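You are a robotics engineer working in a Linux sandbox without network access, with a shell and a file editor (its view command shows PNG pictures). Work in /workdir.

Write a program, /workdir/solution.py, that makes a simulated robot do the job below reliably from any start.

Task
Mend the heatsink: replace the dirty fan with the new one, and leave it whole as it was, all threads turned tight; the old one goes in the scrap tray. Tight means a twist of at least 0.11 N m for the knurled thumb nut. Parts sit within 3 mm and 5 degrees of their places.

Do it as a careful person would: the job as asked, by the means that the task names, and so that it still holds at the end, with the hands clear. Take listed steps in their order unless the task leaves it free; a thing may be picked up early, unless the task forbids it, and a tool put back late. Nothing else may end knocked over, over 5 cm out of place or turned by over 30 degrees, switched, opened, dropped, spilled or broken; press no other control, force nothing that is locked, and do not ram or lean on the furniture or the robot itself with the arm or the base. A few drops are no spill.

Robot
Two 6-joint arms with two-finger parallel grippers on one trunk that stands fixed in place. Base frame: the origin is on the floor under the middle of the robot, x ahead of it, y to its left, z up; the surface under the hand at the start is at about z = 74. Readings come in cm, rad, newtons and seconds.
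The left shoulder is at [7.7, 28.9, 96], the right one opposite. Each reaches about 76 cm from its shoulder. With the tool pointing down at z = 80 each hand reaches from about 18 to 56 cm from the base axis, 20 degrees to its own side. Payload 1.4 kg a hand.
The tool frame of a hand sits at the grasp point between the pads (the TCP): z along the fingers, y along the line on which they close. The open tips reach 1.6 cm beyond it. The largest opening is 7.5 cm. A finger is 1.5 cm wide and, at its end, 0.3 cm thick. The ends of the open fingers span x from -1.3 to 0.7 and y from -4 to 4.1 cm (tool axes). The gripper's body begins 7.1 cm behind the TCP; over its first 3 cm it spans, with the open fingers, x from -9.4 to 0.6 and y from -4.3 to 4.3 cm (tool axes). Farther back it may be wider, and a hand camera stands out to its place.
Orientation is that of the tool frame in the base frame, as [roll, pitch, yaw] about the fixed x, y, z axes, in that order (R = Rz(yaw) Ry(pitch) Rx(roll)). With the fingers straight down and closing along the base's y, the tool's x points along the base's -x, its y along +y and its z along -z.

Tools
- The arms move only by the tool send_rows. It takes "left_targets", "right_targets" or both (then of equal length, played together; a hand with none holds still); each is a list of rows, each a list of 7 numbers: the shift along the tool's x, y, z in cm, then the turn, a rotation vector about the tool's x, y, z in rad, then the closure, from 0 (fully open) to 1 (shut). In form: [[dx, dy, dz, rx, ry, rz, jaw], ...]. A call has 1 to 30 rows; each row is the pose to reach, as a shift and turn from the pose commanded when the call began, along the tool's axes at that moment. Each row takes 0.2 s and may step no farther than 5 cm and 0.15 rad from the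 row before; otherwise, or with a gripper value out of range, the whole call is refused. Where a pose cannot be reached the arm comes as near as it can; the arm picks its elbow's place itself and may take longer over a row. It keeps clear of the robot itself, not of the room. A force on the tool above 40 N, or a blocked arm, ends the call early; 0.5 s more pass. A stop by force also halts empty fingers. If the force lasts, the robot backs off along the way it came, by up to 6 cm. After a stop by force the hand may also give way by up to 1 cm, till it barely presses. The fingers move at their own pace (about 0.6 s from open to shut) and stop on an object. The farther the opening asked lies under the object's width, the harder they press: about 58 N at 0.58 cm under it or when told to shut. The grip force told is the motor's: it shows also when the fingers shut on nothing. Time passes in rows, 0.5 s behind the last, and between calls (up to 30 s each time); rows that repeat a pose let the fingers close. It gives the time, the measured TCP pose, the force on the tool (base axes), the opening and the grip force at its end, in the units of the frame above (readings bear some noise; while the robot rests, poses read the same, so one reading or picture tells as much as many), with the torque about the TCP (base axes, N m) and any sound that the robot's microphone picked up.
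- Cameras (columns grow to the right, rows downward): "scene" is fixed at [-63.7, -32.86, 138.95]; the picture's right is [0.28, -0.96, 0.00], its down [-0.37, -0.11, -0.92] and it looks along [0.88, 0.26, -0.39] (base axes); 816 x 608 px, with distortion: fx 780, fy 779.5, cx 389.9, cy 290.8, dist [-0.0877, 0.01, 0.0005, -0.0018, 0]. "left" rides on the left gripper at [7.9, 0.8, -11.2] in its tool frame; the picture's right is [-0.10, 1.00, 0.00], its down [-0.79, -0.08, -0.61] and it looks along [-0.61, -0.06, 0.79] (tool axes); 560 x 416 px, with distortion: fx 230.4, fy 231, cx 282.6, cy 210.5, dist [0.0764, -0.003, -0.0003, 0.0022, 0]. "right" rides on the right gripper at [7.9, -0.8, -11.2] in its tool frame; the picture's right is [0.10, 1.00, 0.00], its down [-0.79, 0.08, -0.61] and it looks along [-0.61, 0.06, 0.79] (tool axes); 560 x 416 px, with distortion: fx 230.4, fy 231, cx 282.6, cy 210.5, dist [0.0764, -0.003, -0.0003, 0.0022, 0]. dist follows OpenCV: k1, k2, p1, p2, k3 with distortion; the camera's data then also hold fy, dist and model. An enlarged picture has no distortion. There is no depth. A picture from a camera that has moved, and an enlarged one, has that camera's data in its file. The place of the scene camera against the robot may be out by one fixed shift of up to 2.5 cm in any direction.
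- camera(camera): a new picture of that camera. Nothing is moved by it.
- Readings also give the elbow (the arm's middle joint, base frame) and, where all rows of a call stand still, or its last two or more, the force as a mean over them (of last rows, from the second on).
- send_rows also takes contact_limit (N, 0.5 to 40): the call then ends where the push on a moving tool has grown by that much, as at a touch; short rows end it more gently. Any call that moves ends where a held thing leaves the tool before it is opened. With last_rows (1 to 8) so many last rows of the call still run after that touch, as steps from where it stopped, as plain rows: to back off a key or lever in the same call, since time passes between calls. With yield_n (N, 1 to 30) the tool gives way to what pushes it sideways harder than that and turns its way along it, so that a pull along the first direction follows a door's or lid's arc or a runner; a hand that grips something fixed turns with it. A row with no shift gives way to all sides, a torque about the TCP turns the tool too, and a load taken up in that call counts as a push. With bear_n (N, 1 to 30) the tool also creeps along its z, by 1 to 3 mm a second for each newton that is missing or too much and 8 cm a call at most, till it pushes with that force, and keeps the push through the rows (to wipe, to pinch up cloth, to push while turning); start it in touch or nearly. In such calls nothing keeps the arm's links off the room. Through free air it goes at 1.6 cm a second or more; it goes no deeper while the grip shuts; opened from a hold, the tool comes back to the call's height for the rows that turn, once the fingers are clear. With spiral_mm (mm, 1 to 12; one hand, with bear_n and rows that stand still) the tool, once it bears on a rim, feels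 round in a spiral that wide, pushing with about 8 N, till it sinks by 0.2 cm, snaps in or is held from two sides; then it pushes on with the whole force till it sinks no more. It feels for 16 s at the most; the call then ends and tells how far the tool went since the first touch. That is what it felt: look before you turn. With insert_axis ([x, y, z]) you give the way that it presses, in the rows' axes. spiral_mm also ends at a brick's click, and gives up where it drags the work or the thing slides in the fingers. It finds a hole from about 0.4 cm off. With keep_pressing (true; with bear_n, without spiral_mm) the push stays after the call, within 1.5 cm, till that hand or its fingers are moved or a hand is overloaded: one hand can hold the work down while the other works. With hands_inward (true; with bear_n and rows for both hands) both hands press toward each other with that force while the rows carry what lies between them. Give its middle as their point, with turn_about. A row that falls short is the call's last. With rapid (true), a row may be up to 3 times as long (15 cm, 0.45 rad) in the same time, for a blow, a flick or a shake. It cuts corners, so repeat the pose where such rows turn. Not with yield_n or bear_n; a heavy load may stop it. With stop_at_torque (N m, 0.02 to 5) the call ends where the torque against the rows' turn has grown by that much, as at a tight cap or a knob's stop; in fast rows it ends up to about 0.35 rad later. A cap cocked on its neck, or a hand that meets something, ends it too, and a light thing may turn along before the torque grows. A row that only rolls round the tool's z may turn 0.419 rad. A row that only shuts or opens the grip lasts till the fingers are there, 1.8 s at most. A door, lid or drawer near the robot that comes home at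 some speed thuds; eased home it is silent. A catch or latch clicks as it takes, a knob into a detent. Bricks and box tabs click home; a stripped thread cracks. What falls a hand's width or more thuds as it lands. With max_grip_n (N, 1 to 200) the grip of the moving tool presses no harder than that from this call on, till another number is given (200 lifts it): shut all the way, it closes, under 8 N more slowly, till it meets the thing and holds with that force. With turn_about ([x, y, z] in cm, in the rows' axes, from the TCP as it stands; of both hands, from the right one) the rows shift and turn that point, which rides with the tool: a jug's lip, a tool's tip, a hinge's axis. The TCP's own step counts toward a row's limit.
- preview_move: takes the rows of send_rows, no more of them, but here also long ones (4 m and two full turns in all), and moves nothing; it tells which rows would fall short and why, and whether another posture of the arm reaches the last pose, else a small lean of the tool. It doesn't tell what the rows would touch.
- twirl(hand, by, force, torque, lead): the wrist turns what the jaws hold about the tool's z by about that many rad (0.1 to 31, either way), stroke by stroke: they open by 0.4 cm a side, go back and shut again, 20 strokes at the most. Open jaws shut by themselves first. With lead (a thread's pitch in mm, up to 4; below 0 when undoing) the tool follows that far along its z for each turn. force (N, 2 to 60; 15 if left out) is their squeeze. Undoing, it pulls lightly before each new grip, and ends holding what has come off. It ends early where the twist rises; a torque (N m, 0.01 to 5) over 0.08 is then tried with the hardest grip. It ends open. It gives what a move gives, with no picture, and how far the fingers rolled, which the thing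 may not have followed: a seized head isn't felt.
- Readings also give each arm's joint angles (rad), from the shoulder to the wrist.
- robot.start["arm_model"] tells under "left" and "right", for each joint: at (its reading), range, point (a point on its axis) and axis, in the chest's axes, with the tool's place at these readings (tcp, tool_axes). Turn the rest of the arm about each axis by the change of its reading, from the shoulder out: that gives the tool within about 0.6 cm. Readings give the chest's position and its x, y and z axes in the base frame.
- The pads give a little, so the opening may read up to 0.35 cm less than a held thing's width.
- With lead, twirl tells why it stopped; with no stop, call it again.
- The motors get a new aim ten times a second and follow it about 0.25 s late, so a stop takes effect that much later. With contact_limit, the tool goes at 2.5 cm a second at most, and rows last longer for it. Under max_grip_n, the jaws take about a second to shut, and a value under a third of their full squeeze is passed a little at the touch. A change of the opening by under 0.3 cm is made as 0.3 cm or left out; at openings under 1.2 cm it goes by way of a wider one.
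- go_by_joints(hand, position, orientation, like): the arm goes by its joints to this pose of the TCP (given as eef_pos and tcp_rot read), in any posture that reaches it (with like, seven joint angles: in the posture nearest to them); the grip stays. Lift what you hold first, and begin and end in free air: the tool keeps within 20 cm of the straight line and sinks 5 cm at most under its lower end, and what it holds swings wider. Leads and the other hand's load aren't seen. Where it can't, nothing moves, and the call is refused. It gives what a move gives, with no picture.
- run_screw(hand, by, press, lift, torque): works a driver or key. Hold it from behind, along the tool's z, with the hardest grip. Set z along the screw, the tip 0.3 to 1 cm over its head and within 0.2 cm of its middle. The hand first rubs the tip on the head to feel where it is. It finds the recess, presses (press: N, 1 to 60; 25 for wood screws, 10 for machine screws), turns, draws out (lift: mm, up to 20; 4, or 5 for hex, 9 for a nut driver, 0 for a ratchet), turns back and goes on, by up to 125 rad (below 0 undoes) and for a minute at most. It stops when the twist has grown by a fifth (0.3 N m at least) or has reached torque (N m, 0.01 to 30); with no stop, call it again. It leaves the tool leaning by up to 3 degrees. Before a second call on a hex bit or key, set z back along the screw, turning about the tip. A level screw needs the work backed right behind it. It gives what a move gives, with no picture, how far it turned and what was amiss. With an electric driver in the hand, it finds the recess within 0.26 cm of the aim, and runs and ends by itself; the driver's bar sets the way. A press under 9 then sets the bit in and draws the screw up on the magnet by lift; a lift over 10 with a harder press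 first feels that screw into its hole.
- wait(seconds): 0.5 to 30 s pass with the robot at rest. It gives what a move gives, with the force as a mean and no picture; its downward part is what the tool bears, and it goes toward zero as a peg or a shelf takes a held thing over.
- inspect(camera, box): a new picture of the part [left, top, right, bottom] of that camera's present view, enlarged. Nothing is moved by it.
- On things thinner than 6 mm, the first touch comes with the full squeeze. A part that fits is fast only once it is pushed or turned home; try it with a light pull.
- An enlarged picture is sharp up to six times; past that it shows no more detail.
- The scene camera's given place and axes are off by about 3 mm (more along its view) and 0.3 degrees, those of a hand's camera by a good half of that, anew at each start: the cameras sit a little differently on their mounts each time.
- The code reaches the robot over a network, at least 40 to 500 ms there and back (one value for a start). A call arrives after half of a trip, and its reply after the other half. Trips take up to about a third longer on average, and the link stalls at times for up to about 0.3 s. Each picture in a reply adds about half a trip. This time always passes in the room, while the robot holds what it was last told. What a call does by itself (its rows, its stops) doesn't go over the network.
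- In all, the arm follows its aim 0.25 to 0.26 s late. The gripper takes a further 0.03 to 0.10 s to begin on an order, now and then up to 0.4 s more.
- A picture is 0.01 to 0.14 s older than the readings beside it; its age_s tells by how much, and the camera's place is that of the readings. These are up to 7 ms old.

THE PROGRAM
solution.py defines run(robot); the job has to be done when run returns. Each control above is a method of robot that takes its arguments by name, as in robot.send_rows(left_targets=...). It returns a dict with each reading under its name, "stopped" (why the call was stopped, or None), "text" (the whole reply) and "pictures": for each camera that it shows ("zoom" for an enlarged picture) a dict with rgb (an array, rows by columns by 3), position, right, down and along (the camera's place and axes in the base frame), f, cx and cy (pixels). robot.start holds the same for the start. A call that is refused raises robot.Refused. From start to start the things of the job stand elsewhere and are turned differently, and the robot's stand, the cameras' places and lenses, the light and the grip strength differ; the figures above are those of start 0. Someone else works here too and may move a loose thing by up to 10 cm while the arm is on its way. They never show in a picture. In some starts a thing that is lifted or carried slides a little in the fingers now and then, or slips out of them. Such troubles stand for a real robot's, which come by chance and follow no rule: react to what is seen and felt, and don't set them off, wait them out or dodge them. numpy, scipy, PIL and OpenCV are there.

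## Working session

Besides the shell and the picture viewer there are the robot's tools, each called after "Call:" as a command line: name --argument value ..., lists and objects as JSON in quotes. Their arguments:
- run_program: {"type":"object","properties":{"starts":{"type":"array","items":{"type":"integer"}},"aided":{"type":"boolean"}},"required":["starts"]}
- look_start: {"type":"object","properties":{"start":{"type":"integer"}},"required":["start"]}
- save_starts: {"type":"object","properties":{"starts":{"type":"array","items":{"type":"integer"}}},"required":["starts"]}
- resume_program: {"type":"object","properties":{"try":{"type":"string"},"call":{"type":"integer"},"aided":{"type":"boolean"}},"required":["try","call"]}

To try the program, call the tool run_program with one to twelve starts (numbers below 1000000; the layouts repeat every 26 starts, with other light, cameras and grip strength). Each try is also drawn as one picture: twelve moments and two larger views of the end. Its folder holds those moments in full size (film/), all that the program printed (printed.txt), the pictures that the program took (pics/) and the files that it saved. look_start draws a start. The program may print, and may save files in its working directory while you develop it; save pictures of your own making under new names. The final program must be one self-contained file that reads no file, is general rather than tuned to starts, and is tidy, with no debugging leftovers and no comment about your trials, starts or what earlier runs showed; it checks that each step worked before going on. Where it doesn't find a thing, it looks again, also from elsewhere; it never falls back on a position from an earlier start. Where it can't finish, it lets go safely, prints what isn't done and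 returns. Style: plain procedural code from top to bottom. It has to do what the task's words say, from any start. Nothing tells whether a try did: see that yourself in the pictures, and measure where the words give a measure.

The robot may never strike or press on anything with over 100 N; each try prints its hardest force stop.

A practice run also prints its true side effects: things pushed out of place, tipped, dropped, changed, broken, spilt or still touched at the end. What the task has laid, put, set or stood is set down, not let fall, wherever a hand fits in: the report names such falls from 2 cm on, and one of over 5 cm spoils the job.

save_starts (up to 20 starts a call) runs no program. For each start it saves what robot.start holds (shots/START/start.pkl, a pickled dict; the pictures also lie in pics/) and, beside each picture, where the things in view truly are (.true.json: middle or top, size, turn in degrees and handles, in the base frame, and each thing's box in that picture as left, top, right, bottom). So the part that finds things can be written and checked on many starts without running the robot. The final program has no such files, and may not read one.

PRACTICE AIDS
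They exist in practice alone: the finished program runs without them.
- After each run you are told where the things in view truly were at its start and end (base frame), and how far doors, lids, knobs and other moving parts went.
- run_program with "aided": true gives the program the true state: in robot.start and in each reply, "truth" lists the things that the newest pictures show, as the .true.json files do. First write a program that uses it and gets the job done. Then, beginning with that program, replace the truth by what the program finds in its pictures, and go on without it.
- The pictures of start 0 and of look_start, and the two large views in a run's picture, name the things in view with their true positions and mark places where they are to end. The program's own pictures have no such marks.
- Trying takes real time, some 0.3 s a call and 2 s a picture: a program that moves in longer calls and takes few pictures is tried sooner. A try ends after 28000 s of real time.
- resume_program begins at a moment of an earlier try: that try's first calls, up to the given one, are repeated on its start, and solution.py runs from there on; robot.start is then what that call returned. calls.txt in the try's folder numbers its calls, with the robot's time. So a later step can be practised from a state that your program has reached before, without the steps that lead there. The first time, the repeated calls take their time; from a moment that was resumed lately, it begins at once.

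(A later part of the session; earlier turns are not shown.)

```bash
cd /workdir && cat src/a_geo.py src/b_models.py src/c_vision.py
```

```text
"""Replaces the dirty fan of a heatsink. Lengths are in cm; poses are 4 x 4 matrices."""
import cv2
import numpy as np
from scipy.spatial.transform import Rotation

rad = np.radians
TABLE = 74.0
# The arms stand on a shelf that overhangs the table.
SHELF_FRONT, SHELF_UNDERSIDE, SHELF_TOP = 16, TABLE + 6, TABLE + 12
HANDS = ('left', 'right')
SQUARE = (0, 90, 180, 270)


# ---------------------------------------------------------------- poses

def pose(R=np.eye(3), p=(0, 0, 0)):
    T = np.eye(4)
    T[:3, :3], T[:3, 3] = R, p
    return T


def inv(T):
    return pose(T[:3, :3].T, -T[:3, :3].T @ T[:3, 3])


def rotv(v):
    return cv2.Rodrigues(np.array(v, float))[0]


def logr(R):
    return Rotation.from_matrix(R).as_rotvec()


def rz(degrees):
    return rotv([0, 0, rad(degrees)])


def spin(degrees):
    return pose(rz(degrees))


def app(T, points):
    return np.asarray(points, float) @ T[:3, :3].T + T[:3, 3]


def diff(A, B):
    """Shift and turn, in base axes, that lead from pose B to pose A."""
    return np.r_[A[:3, 3] - B[:3, 3], logr(A[:3, :3] @ B[:3, :3].T)]


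def shift(T, step):
    return pose(rotv(step[3:]) @ T[:3, :3], T[:3, 3] + step[:3])


def up(T, z):
    return pose(T[:3, :3], T[:3, 3] + [0, 0, z])


def norm(v):
    return float(np.linalg.norm(v))


def unit(v):
    return v / (np.linalg.norm(v, axis=-1, keepdims=True) + 1e-12)


def wrap(degrees, period=360):
    return (degrees + period / 2) % period - period / 2


def yaw_of(T):
    return np.degrees(np.arctan2(T[1, 0], T[0, 0]))


def lean_of(T):
    return np.degrees(np.arccos(np.clip(T[2, 2], -1, 1)))


def stands(T):
    return lean_of(T) < 45


def lies(T):
    return 45 <= lean_of(T) < 135


def rigid(axes, place):
    u, _, v = np.linalg.svd(np.array(axes).T)
    return pose(u @ v, place)


def corners(a, b, high, low=0):
    return np.array([(x, y, z) for x in (-a, a) for y in (-b, b) for z in (low, high)], float)


# ---------------------------------------------------------------- outlines of the things
# An outline has one row per edge point: place, direction of the edge, outward direction, and
# polarity (1: brighter outside, -1: darker outside, 0: either) and, for a wire, its radius.
# It depends on the eye's place.


def line(a, b, outward, polarity, n, wire=0):
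    a, b = np.array(a, float), np.array(b, float)
    places = a + (b - a) * (np.arange(n)[:, None] + 0.5) / n
    return np.c_[places, np.tile(np.r_[unit(b - a), outward, polarity, wire], (n, 1))]


def circle(centre, radius, polarity, n, wire=0):
    a = (np.arange(n) + 0.5) * 2 * np.pi / n
    c, s = np.cos(a), np.sin(a)
    outward = np.c_[c, s, 0 * a]
    return np.c_[centre + radius * outward, -s, c, 0 * a, outward, np.tile((polarity, wire), (n, 1))]


def rod(eye, core, radius):
    """Both flanks of a round rod that runs along the given core."""
    side = unit(np.cross(core[:, 3:6], eye - core[:, :3]))
    return np.vstack([np.c_[core[:, :3] + s * radius * side, core[:, 3:6], s * side, core[:, 9:]]
                      for s in (-1, 1)])


def block(eye, a, b, low, high, polarity, n):
    """The level edges that bound a box against its background."""
    edges = []
    for x, y in ((1, 0), (-1, 0), (0, 1), (0, -1)):
        outward, along = np.array([x, y, 0]), np.array([y, x, 0]) * (np.array([a, b, 0]) - 0.4)
        middle = outward * [a, b, 0]
        middle = middle + [0, 0, low if (eye - middle) @ outward > 0 else high]
        edges.append(line(middle - along, middle + along, outward, polarity, n))
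    return np.vstack(edges)


def holes(height, radius, polarity, n, wire=0):
    return [circle((x, y, height), radius, polarity, n, wire) for x in (-2.5, 2.5) for y in (-2.5, 2.5)]


def facing(eye, edges):
    return ((eye - edges[:, :3]) * edges[:, 6:9]).sum(1) > 0


def sink_outline(eye):
    """The edges of the base plate that the fins, the pipes and the stack leave in view."""
    edges = block(eye, 7.993, 6.491, 0.394, 1.0, 1, 50)
    for a, b, high in ((4.2, 4.0, 6.0), (6.0, 2.8, 4.5), (3.5, 3.5, 11.3)):
        near, far = ((np.array(c) - edges[:, :3]) / (eye - edges[:, :3] + 1e-9) for c in ((-a, -b, 1), (a, b, high)))
        edges = edges[np.maximum(near, far).min(1) < np.maximum(np.minimum(near, far).max(1), 0)]
    return edges


def rest_outline(eye):
    return block(eye, 4.5, 9, 0.1, 0.3, 1, 80)


def tray_outline(eye):
    """From close by, the inner rim of a near wall stands in for its foot, which may be out of view."""
    outer, inner = block(eye, 6.5, 6, 0.3, 3.5, 1, 60), block(eye, 6.2, 5.7, 3.5, 3.5, 0, 60)
    return np.where((facing(eye, outer) & (norm(eye) < 24))[:, None], inner, outer)


def frame(eye, high, polarity, n):
    """The edges that bound a square part against its background, from whatever side it is seen."""
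    edges = [line(rz(a) @ (3, -2.6, z), rz(a) @ (3, 2.6, z), rz(a) @ (1, 0, s), polarity, n) for a in SQUARE
             for z, s in ((0, -1), (high, 1)) if ((rz(-a) @ eye)[0] > 3) != (s * (eye[2] - z) > 0)]
    for a in SQUARE if abs(eye[2]) < 0.6 * norm(eye) else ():
        if (rz(-a) @ eye > 3)[:2].sum() == 1:
            flanks = rod(eye, line(rz(a) @ (2.55, 2.55, 0), rz(a) @ (2.55, 2.55, high), (0, 0, 0), polarity, int(5 * high)), 0.45)
            edges.append(flanks[flanks[:, 6:9] @ rz(a) @ (1, 1, 0) > 0])
    return edges


def cross(inner, outer, half, height, polarity, n):
    return [line(rz(a) @ (inner, half * s, height), rz(a) @ (outer, half * s, height), rz(a) @ (0, s, 0), polarity, n)
            for a in SQUARE for s in (-1, 1)]


def fan_outline(eye, label=1.125):
    face = 2.51 if eye[2] > 1.25 else 0
    hub = [circle((0, 0, 2.437), label, -1, 24)] if face else [circle((0, 0, 0), 1.26, 0, 16), *cross(1.35, 2.7, 0.17, 0, 0, 5)]
    return np.vstack([*frame(eye, 2.51, 0, 20), circle((0, 0, face), 2.84, 0, 60), *hub, *holes(face, 0.225, 1, 12)])


def filter_outline(eye):
    edges = frame(eye, 0.71, 1, 24)
    if eye[2] > 0:
        return np.vstack([*edges, circle((0, 0, 0.62), 2.683, -1, 48), *cross(0.3, 2.5, 0.1, 0.62, 1, 6), *holes(0.71, 0.225, 1, 8)])
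    rim, mesh, bars = circle((0, 0, 0), 2.683, 0, 48), circle((0, 0, 0.53), 2.683, -1, 48), np.vstack(cross(0.3, 2.3, 0.11, 0.53, 1, 6))
    bars[~facing(eye, bars), 2] = 0.38
    return np.vstack([*edges, rim, mesh[~facing(eye, mesh)], bars, *holes(0, 0.225, 1, 8)])


def guard_outline(eye):
    rings = [circle((0, 0, 0.735), radius, 0, n, 0.077)
             for radius, n in ((0.597, 16), (1.147, 24), (1.697, 32), (2.247, 32), (2.738, 32))]
    spokes = [line((0.5 * x, 0.5 * y, 0.59), (1.7 * x, 1.7 * y, 0.59), (x, -y, 0), 0, 12, 0.077)
              for x in (-1, 1) for y in (-1, 1)]
    face, back = (0.168, 0.02) if eye[2] > 0 else (0.02, 0.168)
    eyelets = np.vstack(holes(face, 0.46, 0, 16))
    eyelets[facing(eye, eyelets), 2] = back
    return np.vstack([*rings, *spokes, eyelets, *holes(face, 0.227, 0, 10)])


def nut_outline(eye):
    top, under, rim = circle((0, 0, 1.945), 0.905, 0, 64), circle((0, 0, 1.0), 0.903, 0, 64), circle((0, 0, 2.04), 0.83, 0, 48)
    flanks = rod(eye, line((0, 0, 1.1), (0, 0, 1.85), (0, 0, 0), 0, 8), 0.92)
    if eye[2] > 0.3 * norm(eye):
        return np.vstack([top[~facing(eye, top)], under[facing(eye, under)], rim[facing(eye, rim)], flanks])
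    foot, stem = circle((0, 0, 0), 0.37, 0, 28), rod(eye, line((0, 0, 0.05), (0, 0, 0.75), (0, 0, 0), 0, 12), 0.39)
    if eye[2] < -0.6 * norm(eye):
        return np.vstack([top[facing(eye, top)], under, foot, circle((0, 0, 0), 0.21, 0, 12), flanks, stem[::2]])
    return np.vstack([rim[facing(eye, rim) != (eye[2] > 2)], under[facing(eye, under)], foot[facing(eye, foot) != (eye[2] < 0)],
                      flanks, stem])


FINGER = np.array([[-4.005, 0.118, -2.648], [-1.639, -0.029, 0.071], [-0.369, -0.059, 1.304],
                   [0.616, -0.031, 1.401], [0.776, 0.115, 1.49], [0.771, 0.644, -1.435], [0.788, 1.99, -4.686]])


def finger_outline(opening):
    edges = []
    for s in (-1, 1):
        P = (FINGER + [0, opening / 2, 0]) * [1, s, 1]
        for a, side, n in ((0, -1, 16), (1, -1, 10), (2, -1, 8), (4, 1, 16), (5, 1, 20)):
            trim = (P[a + 1] - P[a]) * 0.06
            edges.append(line(P[a] + trim, P[a + 1] - trim, (0, side * s, 0), 1, n))
    return np.vstack(edges)


OUTLINE = {'sink': sink_outline, 'rest': rest_outline, 'tray': tray_outline, 'new fan': lambda eye: fan_outline(eye, 1.17),
           'dirty fan': fan_outline, 'filter': filter_outline, 'guard': guard_outline, 'nut': nut_outline}
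SIZE = {'sink': (8, 6.5, 1), 'rest': (4.5, 9, 1.2), 'tray': (6.5, 6, 3.5), 'new fan': (3, 3, 2.5),
        'dirty fan': (3, 3, 2.5), 'filter': (3, 3, 0.7), 'guard': (3, 3, 0.8), 'nut': (0.9, 0.9, 2)}
TURNS = {'sink': 180, 'rest': 180, 'tray': 180, 'new fan': 90, 'dirty fan': 90, 'filter': 90, 'guard': 90, 'nut': 1}
# Where a thing shows its colour (half sides and height), and the bounds of its blue-to-red ratio.
TINT = {'sink': (7.3, 5.8, 1, 0.55, 1.7), 'rest': (3.5, 6, 0.3, 0.65, 1.7), 'tray': (3, 3, 1.5, 0, 0.48),
        'new fan': (2.2, 2.2, 2.5, 1.25, 99), 'dirty fan': (2.2, 2.2, 2.5, 0, 0.9)}
# A nut that lies on its side or on its head, in a level frame under the middle of its head.
LYING = pose(rotv([0, np.pi / 2, 0]), (-1.52, 0, 0.9))
HEAD_DOWN = pose(rotv([0, np.pi, 0]), (0, 0, 2))


def tipped(kind, lean, turn=0):
    """A part that leans by so many degrees, in a level frame on the ground under its middle."""
    R = rotv([0, rad(lean), 0]) @ rz(turn)
    box = corners(*SIZE[kind]) @ R.T
    return pose(R, -np.r_[box.mean(0)[:2], box[:, 2].min()])


def restings(kind):
    """The ways in which a part that has fallen may come to rest."""
    if kind == 'nut':
        return [np.eye(4), LYING, HEAD_DOWN]
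    return ([tipped(kind, lean) for lean in np.arange(0, 181, 22.5)]
            + [tipped(kind, lean, turn) for lean in (22, 158) for turn in (22, 45, 68)])


# ---------------------------------------------------------------- finding outlines in pictures
# A picture carries 'camera', the camera's pose in the base frame, and 'free', a mask of the pixels
# that the robot's own hand does not cover.

def project(picture, points):
    X = app(inv(picture['camera']), points)
    z = np.maximum(X[..., 2], 0.5)
    x, y = X[..., 0] / z, X[..., 1] / z
    if 'dist' in picture:
        k1, k2, p1, p2, _ = picture['dist']
        r = np.minimum(x * x + y * y, 4)
        k = 1 + k1 * r + k2 * r * r
        x, y = x * k + 2 * p1 * x * y + p2 * (r + 2 * x * x), y * k + p1 * (r + 2 * y * y) + 2 * p2 * x * y
    return np.stack([picture['cx'] + picture['f'] * x, picture['cy'] + picture.get('fy', picture['f']) * y], -1) - 0.5


def sample(image, uv):
    uv = uv.astype(np.float32)
    return cv2.remap(image, uv[..., 0], uv[..., 1], cv2.INTER_LINEAR, borderMode=cv2.BORDER_CONSTANT)


def cover(picture, solids):
    """A copy of the picture in which the convex solids (lists of points) count as covered."""
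    free = picture.get('free', np.ones(picture['rgb'].shape[:2], np.float32)).copy()
    free[:4], free[-4:], free[:, :4], free[:, -4:] = 0, 0, 0, 0
    for points in solids:
        uv = np.clip(project(picture, points), -1e4, 1e4).astype(np.int32)
        cv2.fillConvexPoly(free, cv2.convexHull(uv), 0)
    return dict(picture, free=free)


def shrunk(picture, k):
    """An undistorted picture at k times its size."""
    M, size = np.float32([[k, 0, (k - 1) / 2], [0, k, (k - 1) / 2]]), tuple(int(k * n) for n in picture['free'].shape[::-1])
    return dict(picture, rgb=cv2.warpAffine(cv2.GaussianBlur(picture['rgb'], (0, 0), 0.35 / k), M, size),
                free=cv2.warpAffine(picture['free'], M, size), **{key: k * picture[key] for key in ('f', 'cx', 'cy')})


def behind_shelf(eye, places):
    rays = (eye - places) / (eye[2] - places[:, 2:] + 1e-9)
    return np.any([(places[:, 2] < z) & (z < eye[2]) & (places[:, 0] + rays[:, 0] * (z - places[:, 2]) < SHELF_FRONT + 0.8)
                   for z in (SHELF_UNDERSIDE, SHELF_TOP)], 0)


def shown(picture, places):
    free = sample(picture['free'], project(picture, places)[None])[0] > 0.99
    return free & ~behind_shelf(picture['camera'][:3, 3], places)


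def visible(picture, T, outline):
    """The outline's points that show: base-frame places, pixels, pixel normals and kinds."""
    E = outline(app(inv(T), picture['camera'][:3, 3]))
    places = app(T, E[:, :3])
    uv = project(picture, places)
    along, outward = (project(picture, app(T, E[:, :3] + 0.01 * E[:, k:k + 3])) - uv for k in (3, 6))
    normals = unit(along)[:, ::-1] * [-1, 1]
    normals *= np.where((normals * outward).sum(1) < 0, -1, 1)[:, None]
    keep = shown(picture, places)
    return places[keep], uv[keep], normals[keep], E[keep, 9:], keep


def nearest_edges(image, uv, normals, polarity, width, reach):
    """For each point, how many pixels along its normal the best edge lies, and whether there is one.
    A wire is a pair of opposite edges, width pixels to either side."""
    steps = np.arange(-reach - 1, reach + 1.01, 0.5)
    along = (normals[:, ::-1] * [-1, 1])[:, None]
    changes = []
    for side in (-1, 1):
        rays = uv[:, None] + normals[:, None] * (steps + side * width[:, None])[..., None]
        profile = sum(sample(image, rays + k * along) for k in (-2, -1, 0, 1, 2)) / 5
        changes.append(profile[:, 2:] - profile[:, :-2])
    pair = (changes[0] * changes[1]).mean(2) * np.where(width > 0, -1, 1)[:, None]
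    slope = np.where(polarity[:, None] == 0, np.sqrt(np.maximum(pair, -0.3 * pair)), changes[0].mean(2) * polarity[:, None])
    peaks = (slope[:, 1:-1] >= slope[:, :-2]) & (slope[:, 1:-1] > slope[:, 2:])
    merit = np.where(peaks, slope[:, 1:-1], 0) * np.exp(-0.5 * (steps[2:-2] / (reach + 0.5)) ** 2)
    row, best = np.arange(len(uv)), merit.argmax(1) + 1
    a, b, c = slope[row, best - 1], slope[row, best], slope[row, best + 1]
    offset = steps[best + 1] + np.clip(0.25 * (a - c) / np.minimum(a - 2 * b + c, -1e-6), -0.5, 0.5)
    return offset, (merit.max(1) > 0) & (b > 1.2 + 0.015 * profile[row, best + 1].mean(1))


def fit(picture, T, outline, spread, reaches=(8, 6, 4, 3, 2, 2, 1.5)):
    """Draws pose T onto the picture's edges; spread is how far it may be off (cm and rad, base axes).
    Gives the pose, the share of outline points that lie on an edge, and the fit's information matrix."""
    image = cv2.GaussianBlur(picture['rgb'].astype(np.float32), (0, 0), 0.8)
    first, stiffness = T, np.diag(0.5 / np.array(spread) ** 2)
    for reach in reaches:
        places, uv, normals, kinds, keep = visible(picture, T, outline)
        if len(uv) < 30:
            return first, 0.0, np.zeros((6, 6))
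        widths = kinds[:, 1] * picture['f'] / app(inv(picture['camera']), places)[:, 2]
        offset, found = nearest_edges(image, uv, normals, kinds[:, 0], widths, reach)
        pull = np.stack([((project(picture, places + 1e-4 * e) - uv) * normals).sum(1) * 1e4 for e in np.eye(3)], 1)
        J = np.c_[pull, np.cross(places - T[:3, 3], pull)]
        step = np.zeros(6)
        for width in (0.5, 0.35, 0.25, 0.2):
            weight = found / (1 + ((offset - J @ step) / max(width * reach, 0.6)) ** 2) ** 2
            information = (J.T * weight) @ J
            step = np.linalg.solve(information + stiffness, (J.T * weight) @ offset + stiffness @ diff(first, T))
        T = shift(T, step)
    DBG.update(keep=keep, q=uv + normals * offset[:, None], n=normals, J=J, inl=found & (abs(offset - J @ step) < 0.8), uv=uv)
    return T, float((found & (abs(offset - J @ step) < 0.8)).mean()), information


def from_above(picture, centre, radius, cell):
    """The picture redrawn on the level square round centre (rows along x), and which cells it shows."""
    steps = np.arange(-round(radius / cell), round(radius / cell) + 1) * cell
    ground = centre + np.stack(np.meshgrid(steps, steps, [0], indexing='ij'), -1)[:, :, 0]
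    uv = project(picture, ground)
    blur = 0.4 * cell * picture['f'] / norm(picture['camera'][:3, 3] - centre)
    image = cv2.GaussianBlur(picture['rgb'].astype(np.float32), (0, 0), max(blur, 0.5))
    ahead = app(inv(picture['camera']), ground)[..., 2] > 2
    return sample(image, uv), (sample(picture['free'], uv) > 0.99) & ahead


def search(picture, guesses, outline, size, radius, count=4):
    """Slides each guessed pose up to radius over the level; gives the poses that meet most edges."""
    cell = max(size[:2]) / 22
    half = int((np.hypot(*size[:2]) + size[2] * 1.5) / cell)
    eye = picture['camera'][:3, 3]
    level = np.median(app(guesses[0], outline(app(inv(guesses[0]), eye))[:, :3])[:, 2])
    centre = np.r_[app(guesses[0], (0, 0, size[2] / 2))[:2], level]
    image, inside = from_above(picture, centre, radius + half * cell, cell)
    image = np.log(image + 25)
    gx, gy = (cv2.Sobel(image, cv2.CV_32F, 1 - k, k) / 8 for k in (1, 0))
    field = np.dstack([(gx * gx - gy * gy).mean(2), 2 * (gx * gy).mean(2)])
    field /= np.linalg.norm(field, axis=2, keepdims=True) + 0.02 ** 2
    field = cv2.GaussianBlur(field * cv2.erode(np.float32(inside), np.ones((3, 3)))[..., None], (0, 0), 1.0)
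    found = []
    for T in guesses:
        E = outline(app(inv(T), eye))
        a, b = (app(T, E[:, :3] + 0.01 * k * E[:, 3:6]) - eye for k in (0, 1))
        a, b = ((eye + p * ((centre[2] - eye[2]) / p[:, 2:]) - centre)[:, :2] / cell for p in (a, b))
        angle = 2 * np.arctan2(*(b - a).T[::-1])
        template = np.zeros((2 * half + 1, 2 * half + 1, 2), np.float32)
        np.add.at(template, tuple(np.clip(np.round(a).astype(int) + half, 0, 2 * half).T),
                  -np.c_[np.cos(angle), np.sin(angle)] / len(E))
        score = cv2.matchTemplate(field, template, cv2.TM_CCORR)
        i, j = np.nonzero(score >= cv2.dilate(score, np.ones((9, 9))))
        for k in np.argsort(-score[i, j])[:count]:
            step = (np.array([i[k], j[k]]) - (len(score) - 1) / 2) * cell
            found.append((score[i[k], j[k]], shift(T, np.r_[step, 0, 0, 0, 0])))
    found.sort(key=lambda item: -item[0])
    DBG['scores'] = [s for s, _ in found[:count]]
    return [T for _, T in found[:count]]


def has_tint(picture, T, kind):
    if kind not in TINT:
        return True
    a, b, z, low, high = TINT[kind]
    places = app(T, corners(a, b, z, z))
    colours = sample(cv2.blur(picture['rgb'], (3, 3)), project(picture, places)[None])[0][shown(picture, places)] + 3.0
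    return len(colours) == 0 or low < np.median(colours[:, 2] / colours[:, 0]) < high


def detect(picture, kind, guesses, radius, spread, count=4):
    """The best fit of a thing within radius of the guessed poses: pose, share and information."""
    outline, best = OUTLINE[kind], (guesses[0], 0.0, None)
    scale = picture['f'] * max(SIZE[kind][:2]) / norm(picture['camera'][:3, 3] - guesses[0][:3, 3])
    reaches = [max(r * np.clip(scale / 140, 0.5, 1.6), 2) for r in (10, 8, 6, 4, 3, 2, 1)] + [1.5]
    for T in search(picture, guesses, outline, SIZE[kind], radius, count):
        result = fit(picture, T, outline, spread, reaches)
        if result[1] > best[1] and visible(picture, result[0], outline)[4].mean() > 0.45 and has_tint(picture, result[0], kind):
            best = result
    return best


def turned(T, kind, span=None):
    """Pose T at turns about the vertical: all that look different, or those within span degrees."""
    period, step = (360, 12) if abs(T[2, 2]) < 0.95 and (span is None or lies(T)) else (TURNS[kind], 4 if kind == 'guard' else 6)
    angles = np.arange(0, period, step) if span is None else step * np.arange(-(span // step), span // step + 1)
    pivot = app(T, (0, 0, 1.5 if kind == 'nut' else SIZE[kind][2] / 2))
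    return [pose(rz(a), pivot) @ pose(p=-pivot) @ T for a in angles if abs(a) < period]
DBG = {}
```

```bash
cd /workdir && cat src/d_arm.py src/e_look.py
```

```text
# ---------------------------------------------------------------- the arms
# The arms are not where they read. A Kalman filter learns their errors, and the heatsink's place,
# from every picture of the heatsink's base plate.

S = {}
JOINTS = [0, 1, 3, 4, 5, 6]
PER_ARM = 36


def reading(reply, hand):
    return pose(Rotation.from_euler('xyz', reply[hand + '_tcp_rot']).as_matrix(), reply[hand + '_eef_pos'])


def camera_pose(picture):
    return rigid([picture['right'], picture['down'], picture['along']], picture['position'])


def setup(robot):
    S.update(robot=robot, errors=np.zeros(2 * PER_ARM + 3), doubt=np.eye(2 * PER_ARM + 3), things={}, detours=[])
    for i, hand in enumerate(HANDS):
        lens, tool = robot.start['pictures'][hand], reading(robot.start, hand)
        mount = inv(tool) @ camera_pose(lens)
        S[hand] = dict(name=hand, model=robot.start['arm_model'][hand], lens=lens, given=mount, mount=mount,
                       columns=np.arange(PER_ARM) + i * PER_ARM, command=tool, adrift=True, width=7.5,
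                       load=None, barred=[], looks=0, gauged=False, trained=False)
    note(robot.start)


def note(reply):
    for hand in HANDS:
        if hand + '_tcp_rot' in reply:
            S[hand].update(read=reading(reply, hand), joints=np.array(reply[hand + '_joint angles'])[JOINTS],
                           opening=reply[hand + '_opening'], twist=reply[hand + '_torque'][2])
    return reply


def call(control, **arguments):
    return note(getattr(S['robot'], control)(**arguments))


def chain(arm, joints):
    """Tool pose, Jacobian, joint axes and points on them at these joint angles."""
    model, T, axes, points = arm['model'], pose(p=(0, 0, 96)), [], []
    for i, angle in zip(JOINTS, joints):
        axis, point = unit(np.array(model['axis'][i])), np.array(model['point'][i])
        axes.append(T[:3, :3] @ axis)
        points.append(app(T, point))
        R = rotv(axis * (angle - model['at'][i]))
        T = T @ pose(R, point - R @ point)
    T, axes, points = T @ rigid(model['tool_axes'], model['tcp']), np.array(axes), np.array(points)
    return T, np.vstack([np.cross(axes, T[:3, 3] - points).T, axes.T]), axes, points


def bearing(arm, place):
    d = place[:2] - np.array(arm['model']['point'][0][:2])
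    return np.degrees(np.arctan2(d[1], d[0]))


def heading(arm, T):
    """The tool's turn about the vertical, counted from the side on which the wrist can reach it."""
    ahead = bearing(arm, T[:3, 3])
    return ahead + wrap(np.degrees(np.arctan2(-T[0, 1], T[1, 1])) - ahead)


def joints_for(arm, T):
    """Joint angles for tool pose T, and how far they keep from their stops (below 0: out of reach)."""
    ahead, sense = bearing(arm, T[:3, 3]), arm['model']['axis'][0][2]
    joints = np.array([sense * rad(ahead), 0.6, 1.3, 1.2, 1.57, sense * rad(ahead - heading(arm, T))])
    low, high = np.array(arm['model']['range'])[JOINTS].T
    for _ in range(20):
        tool, J = chain(arm, joints)[:2]
        miss = diff(T, tool)
        if abs(miss).max() < 1e-3:
            return joints, min(((joints - low) * [1, 1, 0.6, 1, 1, 1]).min(),
                               ((high - joints) * [1, 1, 1, 2, 1, 1.5]).min())
        step = np.linalg.solve(J.T @ J + 1e-9 * np.eye(6), J.T @ miss)
        joints = joints + step * min(1, 0.4 / abs(step).max())
    return joints, -1.0


def lever(offset):
    """How a small shift and turn about a point moves a frame at this offset from it."""
    A = np.eye(6)
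    A[:3, 3:] = np.cross(np.eye(3), offset).T
    return A


def sensitivity(arm, joints):
    """How the tool's pose depends on the errors: the joints' offsets, scales and sag, the arm's
    stand, the tool's seat, and a part that holds only near the present posture."""
    T, J, axes, points = chain(arm, joints)
    middle = [0.5, 0.7, 1.2, 1.3, 1.57, 0]
    sag = (np.cross(points[5] - points, [0, 0, -1.0]) * axes).sum(1)
    F = np.zeros((6, len(S['errors'])))
    F[:, arm['columns']] = np.c_[J * rad(2), J * (joints - middle) * rad(0.2), J * sag * rad(0.06),
                                 lever(T[:3, 3] - [42, 0, 80]) * np.repeat([0.5, rad(0.5)], 3),
                                 np.kron(np.eye(2), T[:3, :3]) * np.repeat([0.05, rad(0.3)], 3),
                                 np.diag([0.1, 0.1, 0.06, rad(0.15), rad(0.15), rad(0.15)])]
    return F, J


def where(arm):
    """The tool's true pose as well as it is known, with the play in the shoulder."""
    F, J = sensitivity(arm, arm['joints'])
    lag = np.linalg.solve(J, diff(arm['command'], arm['read']))[0]
    return shift(arm['read'], F @ S['errors'] - J[:, 0] * rad(0.14) * np.tanh(lag / rad(0.1)))


def aim(arm, T, rounds=2):
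    """The command that takes the tool to the true pose T."""
    command = T
    for _ in range(rounds):
        command = shift(T, -sensitivity(arm, joints_for(arm, command)[0])[0] @ S['errors'])
    return command


def learn(arm, seen, information):
    """Updates the errors and the heatsink's place from the pose in which the heatsink was seen.
    The other things were placed against the heatsink and follow it, unless it has really moved."""
    sink, P = S['things']['sink'], S['doubt']
    miss = diff(seen, sink['pose'])
    H = -lever(sink['pose'][:3, 3] - where(arm)[:3, 3]) @ sensitivity(arm, arm['joints'])[0]
    H[[0, 1, 5], [-3, -2, -1]] = 1, 1, rad(3)
    noise = 0.5 * np.linalg.inv(information + 1e-3 * np.eye(6)) + np.diag([0.01] * 3 + [0.0005] * 3) ** 2
    surprise = miss @ np.linalg.solve(H @ P @ H.T + noise, miss)
    moved = arm['trained'] and (surprise > 40 or P[-1, -1] > 4)
    P[-3:, -3:] += np.eye(3) * (4 if moved else 1e-4)
    gain = P @ H.T @ np.linalg.inv(H @ P @ H.T + noise)
    S['errors'] += gain @ miss
    S['doubt'] = P - gain @ H @ P
    x, y, turn = S['errors'][-3:]
    middle = sink['pose'][:3, 3]
    change = pose(rz(3 * turn), middle + [x, y, 0]) @ pose(p=-middle)
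    for thing in [sink] if moved else S['things'].values():
        if not thing['mounted']:
            thing['pose'] = change @ thing['pose']
    S['errors'][-3:] = 0
    DBG['learn'] = (miss, surprise)


def path(arm, A, B, step):
    """Poses from A to B, at most step cm and 0.14 rad apart, that keep the wrist off its stop."""
    a, b = heading(arm, A), heading(arm, B)
    level = rz(-a) @ A[:3, :3]
    lean, way = logr(rz(-b) @ B[:3, :3] @ level.T), B[:3, 3] - A[:3, 3]
    n = int(max(norm(way) / step, norm(lean + [0, 0, rad(b - a)]) / 0.14)) + 1
    return [pose(rz(a + (b - a) * s) @ rotv(lean * s) @ level, A[:3, 3] + way * s) for s in np.arange(1, n + 1) / n]


def send(arm, commands, step=3.0, **options):
    """Runs the arm through the commands; raises RuntimeError if it is stopped or falls short."""
    commands = [C for A, B in zip([arm['command']] + commands, commands) for C in path(arm, A, B, step)]
    while commands:
        batch, commands, before = commands[:30], commands[30:], arm['joints']
        rows = [inv(arm['command']) @ C for C in batch]
        rows = [np.r_[R[:3, 3], logr(R[:3, :3]), 1 - arm['width'] / 7.5].tolist() for R in rows]
        reply = call('send_rows', **{arm['name'] + '_targets': rows}, **options)
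        arm['command'] = batch[-1]
        local, fade = arm['columns'][-6:], np.exp(-0.03 - norm(arm['joints'] - before))
        S['errors'][local] *= fade
        S['doubt'][local] *= fade
        S['doubt'][:, local] *= fade
        S['doubt'][local, local] += 1 - fade ** 2
        trouble = reply['stopped'] or next((key for key in reply if 'out of reach' in key), None)
        if trouble:
            arm['barred'].append((batch + commands)[-1])
            arm.update(command=arm['read'], adrift=True)
            raise RuntimeError(trouble)


def move(arm, T, step=0.4):
    send(arm, [aim(arm, T)], step)


def jaws(arm, width, force=200):
    arm['width'] = width
    send(arm, [arm['command']], max_grip_n=force)


def settle(arm, T, tolerance):
    """Takes out what the joints' friction leaves of the way to T."""
    for _ in range(4):
        miss = diff(T, where(arm))
        if norm(miss[:3]) > 1.2:
            arm['barred'].append(arm['command'])
            raise RuntimeError('the hand is held up')
        if norm(miss[:2]) < tolerance and abs(miss[2]) < 1.5 * tolerance:
            return
        send(arm, [shift(arm['command'], 0.8 * miss)] * 2)


# ---------------------------------------------------------------- getting about

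# The room that the robot keeps between a hand and its own body: pairs of balls in the tool's frame.
HAND_BALLS = np.array([(x, s * y, z, radius) for s in (-1, 1) for x, y, z, radius in (
    (-0.4, 3.3, 0, 1.5), (-1.8, 3.4, -4.3, 3.2), (-7.5, 4.3, -7, 2.5), (-1, 4.6, -6.7, 2.2),
    (8.5, 1, -11.6, 2.4), (-4.2, 0, -15, 3.8), (-4.3, 0, -23, 4.5))])


def place_of(name):
    thing = S['things'][name]
    return S['things']['sink']['pose'] @ thing['pose'] if thing['mounted'] else thing['pose']


def kind_of(name):
    return 'nut' if 'nut' in name else name


def solid(name, T, margin=0.0):
    a, b, high = SIZE[kind_of(name)]
    return app(T, corners(a + margin, b + margin, high + margin, -margin))


def pinch(point, yaw, tilt):
    """The tool leaning by tilt degrees, with the lowest corners of its fingers level with the point."""
    t = rad(tilt)
    low = max(1.58 * np.cos(t) + 0.7 * np.sin(t), 1.5 * np.cos(t) - 0.45 * np.sin(t))
    return pose(rz(yaw) @ rotv([0, -t, 0]) @ np.diag([-1.0, 1, -1]), point + rz(yaw) @ [-0.12 - 0.01 * tilt, 0, low])


def over(T, z):
    """The tool z cm higher than at T, in the plane of its fingers."""
    return shift(T, np.r_[z * unit([0, 0, 1] - T[2, 1] * T[:3, 1]), 0, 0, 0])


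def hand_points(width):
    """Points on the fingers, the gripper's body, the wrist and the camera, in the tool's frame."""
    fingers = ((0.7, 1.55, 0.3), (-0.45, 1.45, 0.3), (0.7, 0, 0.4), (-1.65, 0, 0.4), (0.7, -2.2, 1),
               (-3.6, -2.2, 1), (0.7, -4.7, 2), (-3, -4.7, 2), (-6.2, -4.7, 2), (-9.7, -5.4, 2))
    camera = ((3.5, -12), (6.2, -12.3), (9.6, -9.7), (11.3, -11.9))
    return np.array([(x, s * (width / 2 + thick), z) for s in (-1, 1) for x, z, thick in fingers]
                    + [(x, y, z) for x in (-9.4, -7, -4.4, -2, 0.6) for y in (-4.6, -2.3, 0, 2.3, 4.6) for z in (-7.1, -11)]
                    + [(x, y, z) for x in (-8, 0) for y in (-4, 0, 4) for z in (-15, -19, -23)]
                    + [(x, y, z) for x, z in camera for y in (-3, 0, 3)])


def rise_needed(T, points, skip=(), gap=0.8):
    """How much higher than T the points must be to clear the things by gap."""
    need = 0.0
    for name, thing in S['things'].items():
        if name not in skip and not thing['mounted'] and name not in (S['left']['load'], S['right']['load']):
            local = app(inv(pose(rz(yaw_of(thing['pose'])), thing['pose'][:3, 3])) @ T, points)
            box = (*SIZE[kind_of(name)][:2], solid(name, thing['pose'])[:, 2].max() - thing['pose'][2, 3])
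            for a, b, high in [(8, 6.5, 1), (6, 4.2, 5.8), (3.4, 3.4, 11.6)] if name == 'sink' else [box]:
                over = (abs(local[:, 0]) < a + gap) & (abs(local[:, 1]) < b + gap)
                need = max(need, high + gap - local[over, 2].min(initial=99))
    return need


def into_shelf(arm, command, gap, passing=False):
    """How far the hand and its load reach past the front of the robot's shelf.
    A hand that is passing up or down has to keep out from under it, too."""
    balls = HAND_BALLS
    if arm['load']:
        balls = np.vstack([balls, np.c_[solid(arm['load'], arm['held']), np.full(8, 0.5)]])
    x, _, z = app(command, balls[:, :3]).T
    beside = np.maximum(z - SHELF_TOP, 0 if passing else np.maximum(SHELF_UNDERSIDE - z, 0))
    room = (balls[:, 3] + gap) ** 2 - beside ** 2
    return (SHELF_FRONT + np.sqrt(abs(room)) - x)[room > 0].max(initial=0)


def before_shelf(arm, T, passing=True):
    """T, drawn out from the shelf as far as needed, and in the plane of the fingers if that leads out."""
    way = np.cross(T[:3, 1], [0, 0, 1])
    way = way / way[0] if abs(way[0]) > 0.5 else np.array([1, 0, 0])
    return shift(T, np.r_[into_shelf(arm, aim(arm, T), 1.3 if passing else 0.3, passing) * way, 0, 0, 0])


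def effort(arm, T, width, skip=(), rise=0.0):
    """The cost of working at T and up to rise above it; 30 or more: it collides or is out of reach."""
    if T[2, 2] > 0.35 or abs(T[2, 1]) > 0.75:
        return 200
    command = aim(arm, T, 1)
    margin = min(joints_for(arm, up(command, z))[1] for z in {0.0, rise})
    points = hand_points(width)
    hit = rise_needed(T, points, skip) + into_shelf(arm, command, 0)
    barred = any(norm(diff(command, B) * [1, 1, 0.3, 9, 9, 9]) < 2.2 for B in arm['barred'])
    grounded = app(T, points)[:, 2].min() < TABLE - 0.25
    return (100 * (margin < 0.08 or grounded) + 30 * (hit > 0) + 10 * hit + 50 * barred + 10 * max(0, 0.45 - margin)
            + abs(heading(arm, T) - bearing(arm, T[:3, 3])) / 150 + max(0, 17 - (T @ arm['mount'])[0, 3]) / 3
            + 4 * into_shelf(arm, command, 0.8, True))


def eased(arm, T):
    """T, leaned outward as far as it takes to keep the wrist off its stop."""
    outward = rz(bearing(arm, T[:3, 3])) @ [0, -1, 0]
    leaning = (shift(T, np.r_[0, 0, 0, rad(a) * outward]) for a in range(0, 41, 4))
    return next((L for L in leaning if joints_for(arm, L)[1] > 0.1), T)


def lift(arm):
    send(arm, [eased(arm, before_shelf(arm, up(arm['command'], z), z > 2)) for z in (1.0, 2.0, 3.0)], 0.6)


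def go(arm, T, width=None):
    """Goes up, over whatever is in the way, and down to T."""
    def over_shelf(X):
        command = aim(arm, X, 1)
        return next(z for z in range(40) if not into_shelf(arm, up(command, z), 1.2, True))

    start, points = where(arm), hand_points(max(arm['opening'], width or 0))
    if arm['load']:
        points = np.vstack([points, solid(arm['load'], arm['held'])])
    way = [start] + path(arm, start, T, 1.5)
    z = np.array([X[2, 3] + max(rise_needed(X, points, gap=1.5), over_shelf(X)) for X in way])
    z = np.max([z, np.r_[z[1:], 0], np.r_[0, z[:-1]]], 0)
    z = np.minimum(np.maximum.accumulate(z), np.maximum.accumulate(z[::-1])[::-1])
    commands = [eased(arm, aim(arm, up(X, height - X[2, 3]))) for X, height in zip(way, z)]
    if z[0] > start[2, 3] + 0.3 or arm['adrift']:
        send(arm, commands[:1], 1.0)
    if arm['adrift']:
        call('go_by_joints', hand=arm['name'], position=commands[0][:3, 3].tolist(),
             orientation=Rotation.from_matrix(commands[0][:3, :3]).as_euler('xyz').tolist(),
             like=np.insert(arm['joints'], 2, 0).tolist())
        arm['adrift'] = False
    if width is not None:
        arm['width'] = width
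    send(arm, commands[1:] + [eased(arm, aim(arm, T))] * 3, 1.8)


def glide(arm, T):
    """Takes a hand that is high above the table to T, turning all its joints evenly."""
    postures = np.linspace(arm['joints'], joints_for(arm, aim(arm, T))[0], 12)[1:-1]
    send(arm, [chain(arm, joints)[0] for joints in postures] + [aim(arm, T)] * 3, 1.8)


def park(arm):
    home, tool = pinch(np.array([27, 37 if arm['name'] == 'left' else -37, TABLE + 26]), 0, 0), where(arm)
    if tool[2, 3] > TABLE + 27 and lean_of(tool) < 145:
        glide(arm, home)
    elif norm(diff(tool, home)[:3]) > 4:
        go(arm, home)


def other_arm(arm):
    return S['left' if arm['name'] == 'right' else 'right']


def travel(arm, T, width=None):
    park(other_arm(arm))
    go(arm, T, width)


# ---------------------------------------------------------------- looking

ENOUGH = {'sink': 0.8, 'rest': 0.75, 'tray': 0.7, 'new fan': 0.6, 'dirty fan': 0.6, 'filter': 0.55,
          'guard': 0.58, 'nut': 0.45}
NUT_SLACK = (0.5, 0.5, 0.1, 0.005, 0.005, 0.15)
MAP_MIDDLE, MAP_RADIUS, MAP_CELL = np.array([42, 0, TABLE]), 34, 0.5
MAP_PLACES = MAP_MIDDLE + np.moveaxis(np.mgrid[-68:69, -68:69, 0:1][..., 0], 0, -1) * MAP_CELL
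# The left hand's x, y, turn and tilt for looks over the table; the right hand mirrors them.
SURVEY_VIEWS = (((34, 10, -20, 20), (32, 13, -40, 0), (32, 13, 40, 0)),
                ((30, 13, 0, 0), (28, 25, 0, 0), (36, 2, 0, 8), (42, 20, 0, 25)),
                ((26, 2, -80, 0), (26, 2, 80, 0), (44, 0, -30, 20)))
FINGER_SOLIDS = ([(-4.1, 0, -2.65), (-1.75, -0.12, 0.1), (-0.45, -0.14, 1.4), (0.85, -0.1, 1.55),
                  (0.85, 0.25, 1.55), (0.85, 0.75, -1.4), (-4.1, 0.9, -2.65)],
                 [(0.85, 0.75, -1.4), (0.85, 2.1, -4.7), (0.85, 0, -1.4), (-4.1, 0, -2.65), (-6.3, 0, -4.7),
                  (-9.4, 0, -7.1), (-9.4, 3, -7.1), (0.85, 2.6, -7.1)])


def develop(arm, picture, bare=False):
    """The picture with the camera's true pose and, unless bare, the hand and its load masked."""
    tool = where(arm)
    picture = dict(picture, camera=tool @ arm['mount'] @ inv(arm['given']) @ inv(arm['read']) @ camera_pose(picture))
    solids = [app(tool, (np.array(P) + [0, arm['opening'] / 2, 0]) * [1, s, 1]) for P in FINGER_SOLIDS for s in (-1, 1)]
    solids.append(app(tool, corners(5.3, 9, -5.5, -13) + [-5.3, 0, 0]))
    if arm['load']:
        solids.append(solid(arm['load'], tool @ arm['held'], 0.25))
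    return cover(picture, [] if bare else solids)


def snap(arm, points=None):
    """A picture of the hand's camera, enlarged round the points if any are given.
    An arm that is nearly stretched needs time to stop swinging."""
    if arm['joints'][2] < 0.75:
        call('wait', seconds=0.8)
    if points is None:
        return call('camera', camera=arm['name'])['pictures'][arm['name']]
    uv = project(dict(arm['lens'], camera=where(arm) @ arm['mount']), points)
    size = np.array(arm['lens']['rgb'].shape[1::-1])
    low = np.clip(uv.min(0), 0, size - 40)
    box = np.r_[low, np.clip(uv.max(0), low + 40, size)].astype(int).tolist()
    return call('inspect', camera=arm['name'], box=box)['pictures']['zoom']


def calibrate_mount(arm):
    """Finds how the camera sits on the hand from the outline of the fingers."""
    tool = where(arm)
    picture = develop(arm, snap(arm, app(tool, corners(3, arm['opening'] / 2 + 2, 2, -4))), bare=True)
    seen, share, _ = fit(picture, tool, lambda eye: finger_outline(arm['opening']),
                         (0.4, 0.4, 0.4, 0.006, 0.006, 0.006), (12, 9, 6, 4, 3, 2, 1.5))
    if share > 0.6:
        arm['mount'] = inv(seen) @ tool @ arm['mount']
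    return share > 0.75


def stack_outline(eye):
    """The plate, with few points on its shadowy near edges, and whatever is uppermost on the studs."""
    plate = sink_outline(eye)
    top = next((name for name in ('guard', 'filter', 'dirty fan', 'new fan') if name in S['things'] and seated(name)), None)
    if top:
        upper = OUTLINE[top](eye - [0, 0, SEAT[top]])
        upper[:, 2] += SEAT[top]
    else:
        upper = np.vstack([line((x, y, 6.3), (x, y, 9.6), (1, 0, 0), 0, 30, 0.2) for x, y in STUDS.values()])
    return np.vstack([plate[plate[:, 2] > 0.5], plate[plate[:, 2] < 0.5][::5], upper])


def sink_in(arm, raw, radius=0):
    """The heatsink's pose and the fit's information in a picture, or None."""
    picture, sink, spread = develop(arm, raw), place_of('sink'), np.array([1, 1, 1, 0.03, 0.03, 0.05])
    for wide in (False, True) if radius else (False,):
        rough, share, _ = (detect(picture, 'sink', turned(sink, 'sink', 18), radius, 2 * spread) if wide
                           else fit(picture, sink, sink_outline, spread))
        plain = share >= ENOUGH['sink']
        level = fit(picture, pose(rz(yaw_of(rough)), rough[:3, 3]), sink_outline, spread * [1, 1, 1, 0.01, 0.01, 1])[0]
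        fits = [fit(picture, start, stack_outline, 0.4 * spread, (12, 10, 8, 6, 4, 3, 2, 1.5)[first:])
                for start in ((level, rough) if plain else (sink, level, rough)) for first in (0, 4)]
        seen, whole, information = max(fits, key=lambda result: result[1])
        DBG['sink'], DBG['stack'] = share, whole
        if whole > (0.3 if plain else 0.6):
            return seen, information
    return None


def snap_sink(arm):
    sink = place_of('sink')
    return snap(arm, np.vstack([solid('sink', sink, 1.0), app(sink, corners(3.3, 3.3, 11.8))]))


def see_sink(arm):
    """Brings the arm's errors and the heatsink's place up to date. The hand must not touch anything."""
    before, raw = place_of('sink'), snap_sink(arm)
    sight = sink_in(arm, raw, 4)
    if sight is None:
        S['things']['sink']['sure'] = False
        raise RuntimeError('the heatsink is not where it was')
    learn(arm, *sight)
    if arm['trained'] and norm(diff(place_of('sink'), before) * [1, 1, 0, 0, 0, 5]) > 0.6:
        raise RuntimeError('the heatsink has moved')
    return raw


def remember(name, T, mounted=False):
    S['things'][name] = dict(pose=inv(place_of('sink')) @ T if mounted else T, mounted=mounted, sure=True)


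def sight_of(arm, name, expected, spread, radius, raw=None, bare=False):
    """The thing's pose near the expected one, or None."""
    kind = kind_of(name)
    picture = develop(arm, raw or snap(arm, solid(name, expected, 1.0 + 0.4 * radius)), bare)
    if kind == 'nut':
        picture = shrunk(picture, min(1, 22 * norm(picture['camera'][:3, 3] - expected[:3, 3]) / picture['f']))
    if kind in ('rest', 'tray'):
        picture = cover(picture, [solid(other, place_of(other), 0.3) for other in ('guard', 'filter', 'dirty fan', 'sink')
                                  if other in S['things']])
    seen, share, _ = fit(picture, expected, OUTLINE[kind], spread)
    if share < ENOUGH[kind] + 0.15:
        seen, share, _ = max((seen, share, None), detect(picture, kind, turned(expected, kind, 12), radius, spread),
                             key=lambda result: result[1])
    S.update(picture=picture, share=share)
    DBG['sight'] = (picture, seen, share)
    shaded = behind_shelf(picture['camera'][:3, 3], solid(name, expected, 1.0)).any()
    return seen if share >= ENOUGH[kind] * (0.7 if shaded else 1) and has_tint(picture, seen, kind) else None


def hub_label(T, radius):
    """The writing on the hub of the fan at T, from the last picture, in the fan's own axes."""
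    steps = np.arange(-radius, radius, 0.025)
    grid = np.stack(np.meshgrid(steps, steps, [2.44]), -1)[:, :, 0]
    grey = sample(S['picture']['rgb'].astype(np.float32).mean(2), project(S['picture'], app(T, grid)))
    inside = np.hypot(grid[..., 0], grid[..., 1]) < 0.95
    return inside * (cv2.GaussianBlur(grey, (0, 0), 1) - cv2.GaussianBlur(grey, (0, 0), 3))


def locate(arm, name):
    """Looks at a thing from close by and notes its pose; raises RuntimeError if it has left its place."""
    thing, expected = S['things'][name], place_of(name)
    slack = {'nut': NUT_SLACK, 'rest': (0.5, 0.5, 0.2, 0.002, 0.002, 0.03),
             'tray': (0.5, 0.5, 0.2, 0.002, 0.002, 0.03)}.get(kind_of(name), (0.5, 0.5, 0.4, 0.03, 0.03, 0.1))
    seen = sight_of(arm, name, expected, slack, 2.5)
    if seen is None:
        thing['sure'] = False
        arm['barred'] += [] if thing['mounted'] else [arm['command']]
        raise RuntimeError('the %s is not where it was' % name)
    if name == 'dirty fan' and thing['mounted']:
        S['label'] = hub_label(seen, 0.9)
    remember(name, seen, thing['mounted'])
    return seen


def check_hold(arm, raw=None):
    """Measures how the load lies in the fingers now, if it stands out from its background."""
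    name, tool = arm['load'], where(arm)
    if not holds(arm, name):
        raise RuntimeError('the %s has left the fingers' % name)
    slack = (0.3, 0.3, 0.1, 0.01, 0.01, 0.001) if kind_of(name) == 'nut' else (0.3, 0.3, 0.3, 0.1, 0.1, 0.1)
    raw, best = raw or snap(arm, solid(name, tool @ arm['held'], 1.4)), (0, arm['held'])
    for pitch in (0,) if kind_of(name) == 'nut' else (0, -10, 10, -20, 20, -30, 30):
        seen = sight_of(arm, name, tool @ pose(rotv([0, rad(pitch), 0])) @ arm['held'], slack, 1.5 if pitch else 1.0, raw, bare=True)
        if seen is not None and S['share'] > best[0] + 0.05:
            best = S['share'], inv(tool) @ seen
        if best[0] > ENOUGH[kind_of(name)] + 0.08:
            break
    arm['held'] = best[1]


def use(arm):
    """Learns an arm's errors round the heatsink before it first works."""
    if arm['trained']:
        return
    for turn, distance, tilt in ((0, 14, 0), (-65, 12, 0), (65, 12, 0), (0, 12, 24)):
        point = app(place_of('sink'), (0, 0, 3))
        views = [pinch(point, bearing(arm, point) + k * turn, t) @ pose(p=(0, 0, -distance))
                 for k in (1, 0.5) for t in range(tilt, 41, 8)]
        view = next((T for T in views if effort(arm, T, 7.5) < 3), None)
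        if view is not None:
            travel(arm, view, 7.5)
            see_sink(arm)
    arm['trained'] = True


def pick_out(arm, raw, names):
    """Notes those of the big things that show in a wide picture."""
    for name in names:
        picture = develop(arm, raw)
        if name != 'sink':
            sink = place_of('sink')
            picture = cover(picture, [solid('sink', sink, 0.3), app(sink, corners(3.5, 3.5, 11.3))])
        loose = 2.0 if name == 'sink' else 0.6
        guesses = [turned(pose(p=(42, 0, TABLE + z)), name) for z in ((-2, 2) if name == 'sink' else (0,))]
        seen, share, _ = max((detect(picture, name, g, 34, loose * np.array([1, 1, 1, 0.03, 0.03, 0.2])) for g in guesses),
                             key=lambda result: result[1])
        in_view = visible(picture, seen, OUTLINE[name])[4].mean()
        if share > ENOUGH[name] + 0.1 and in_view > (0.75 if name == 'sink' else 0.6):
            remember(name, pose(rz(yaw_of(seen)), (*seen[:2, 3], TABLE)))


def chart_table(arm, raw):
    """Adds to the map of bare table what this picture shows of it: smooth, bright and joined to the heatsink."""
    image, in_view = from_above(develop(arm, raw), MAP_MIDDLE, MAP_RADIUS, MAP_CELL)
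    level = np.log(image + 25)
    slope = np.hypot(cv2.Sobel(level, cv2.CV_32F, 1, 0), cv2.Sobel(level, cv2.CV_32F, 0, 1)).max(2) / 8
    local = abs(app(inv(place_of('sink')), MAP_PLACES))
    ring = in_view & (abs(np.maximum(local[..., 0] - 8, local[..., 1] - 6.5) - 2) < 1)
    if ring.any():
        bright = image.mean(2) > 0.6 * np.percentile(image.mean(2)[ring], 75)
        patches = cv2.connectedComponents(np.uint8(in_view & bright & (slope < 0.035)), connectivity=4)[1]
        S['bare'] = S.get('bare', False) | np.isin(patches, patches[ring & (patches > 0)])


def survey(names):
    """Looks over the table with both hands, from as many places as it takes to find the things."""
    for views in SURVEY_VIEWS:
        for side, arm in ((1, S['left']), (-1, S['right'])):
            for x, y, yaw, tilt in views:
                missing = [name for name in names if not S['things'].get(name, {}).get('sure')]
                if not missing and arm['looks'] > 2:
                    break
                travel(arm, pinch(np.array([x, side * y, TABLE + 23]), side * yaw, tilt), None if arm['load'] else 7.5)
                arm['looks'] += 1
                if not arm['gauged'] and not arm['trained']:
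                    arm['gauged'] = calibrate_mount(arm)
                raw = snap(arm)
                if 'sink' in missing:
                    pick_out(arm, raw, ['sink'])
                    S['doubt'][-3:, -3:] += 9 * np.eye(3)
                sight = S['things'].get('sink', {}).get('sure') and sink_in(arm, raw, 8)
                if sight:
                    learn(arm, *sight)
                    chart_table(arm, raw)
                    pick_out(arm, raw, [name for name in missing if name != 'sink'])
    missing = [name for name in names if not S['things'].get(name, {}).get('sure')]
    if missing:
        raise RuntimeError('not found: ' + ', '.join(missing))
```

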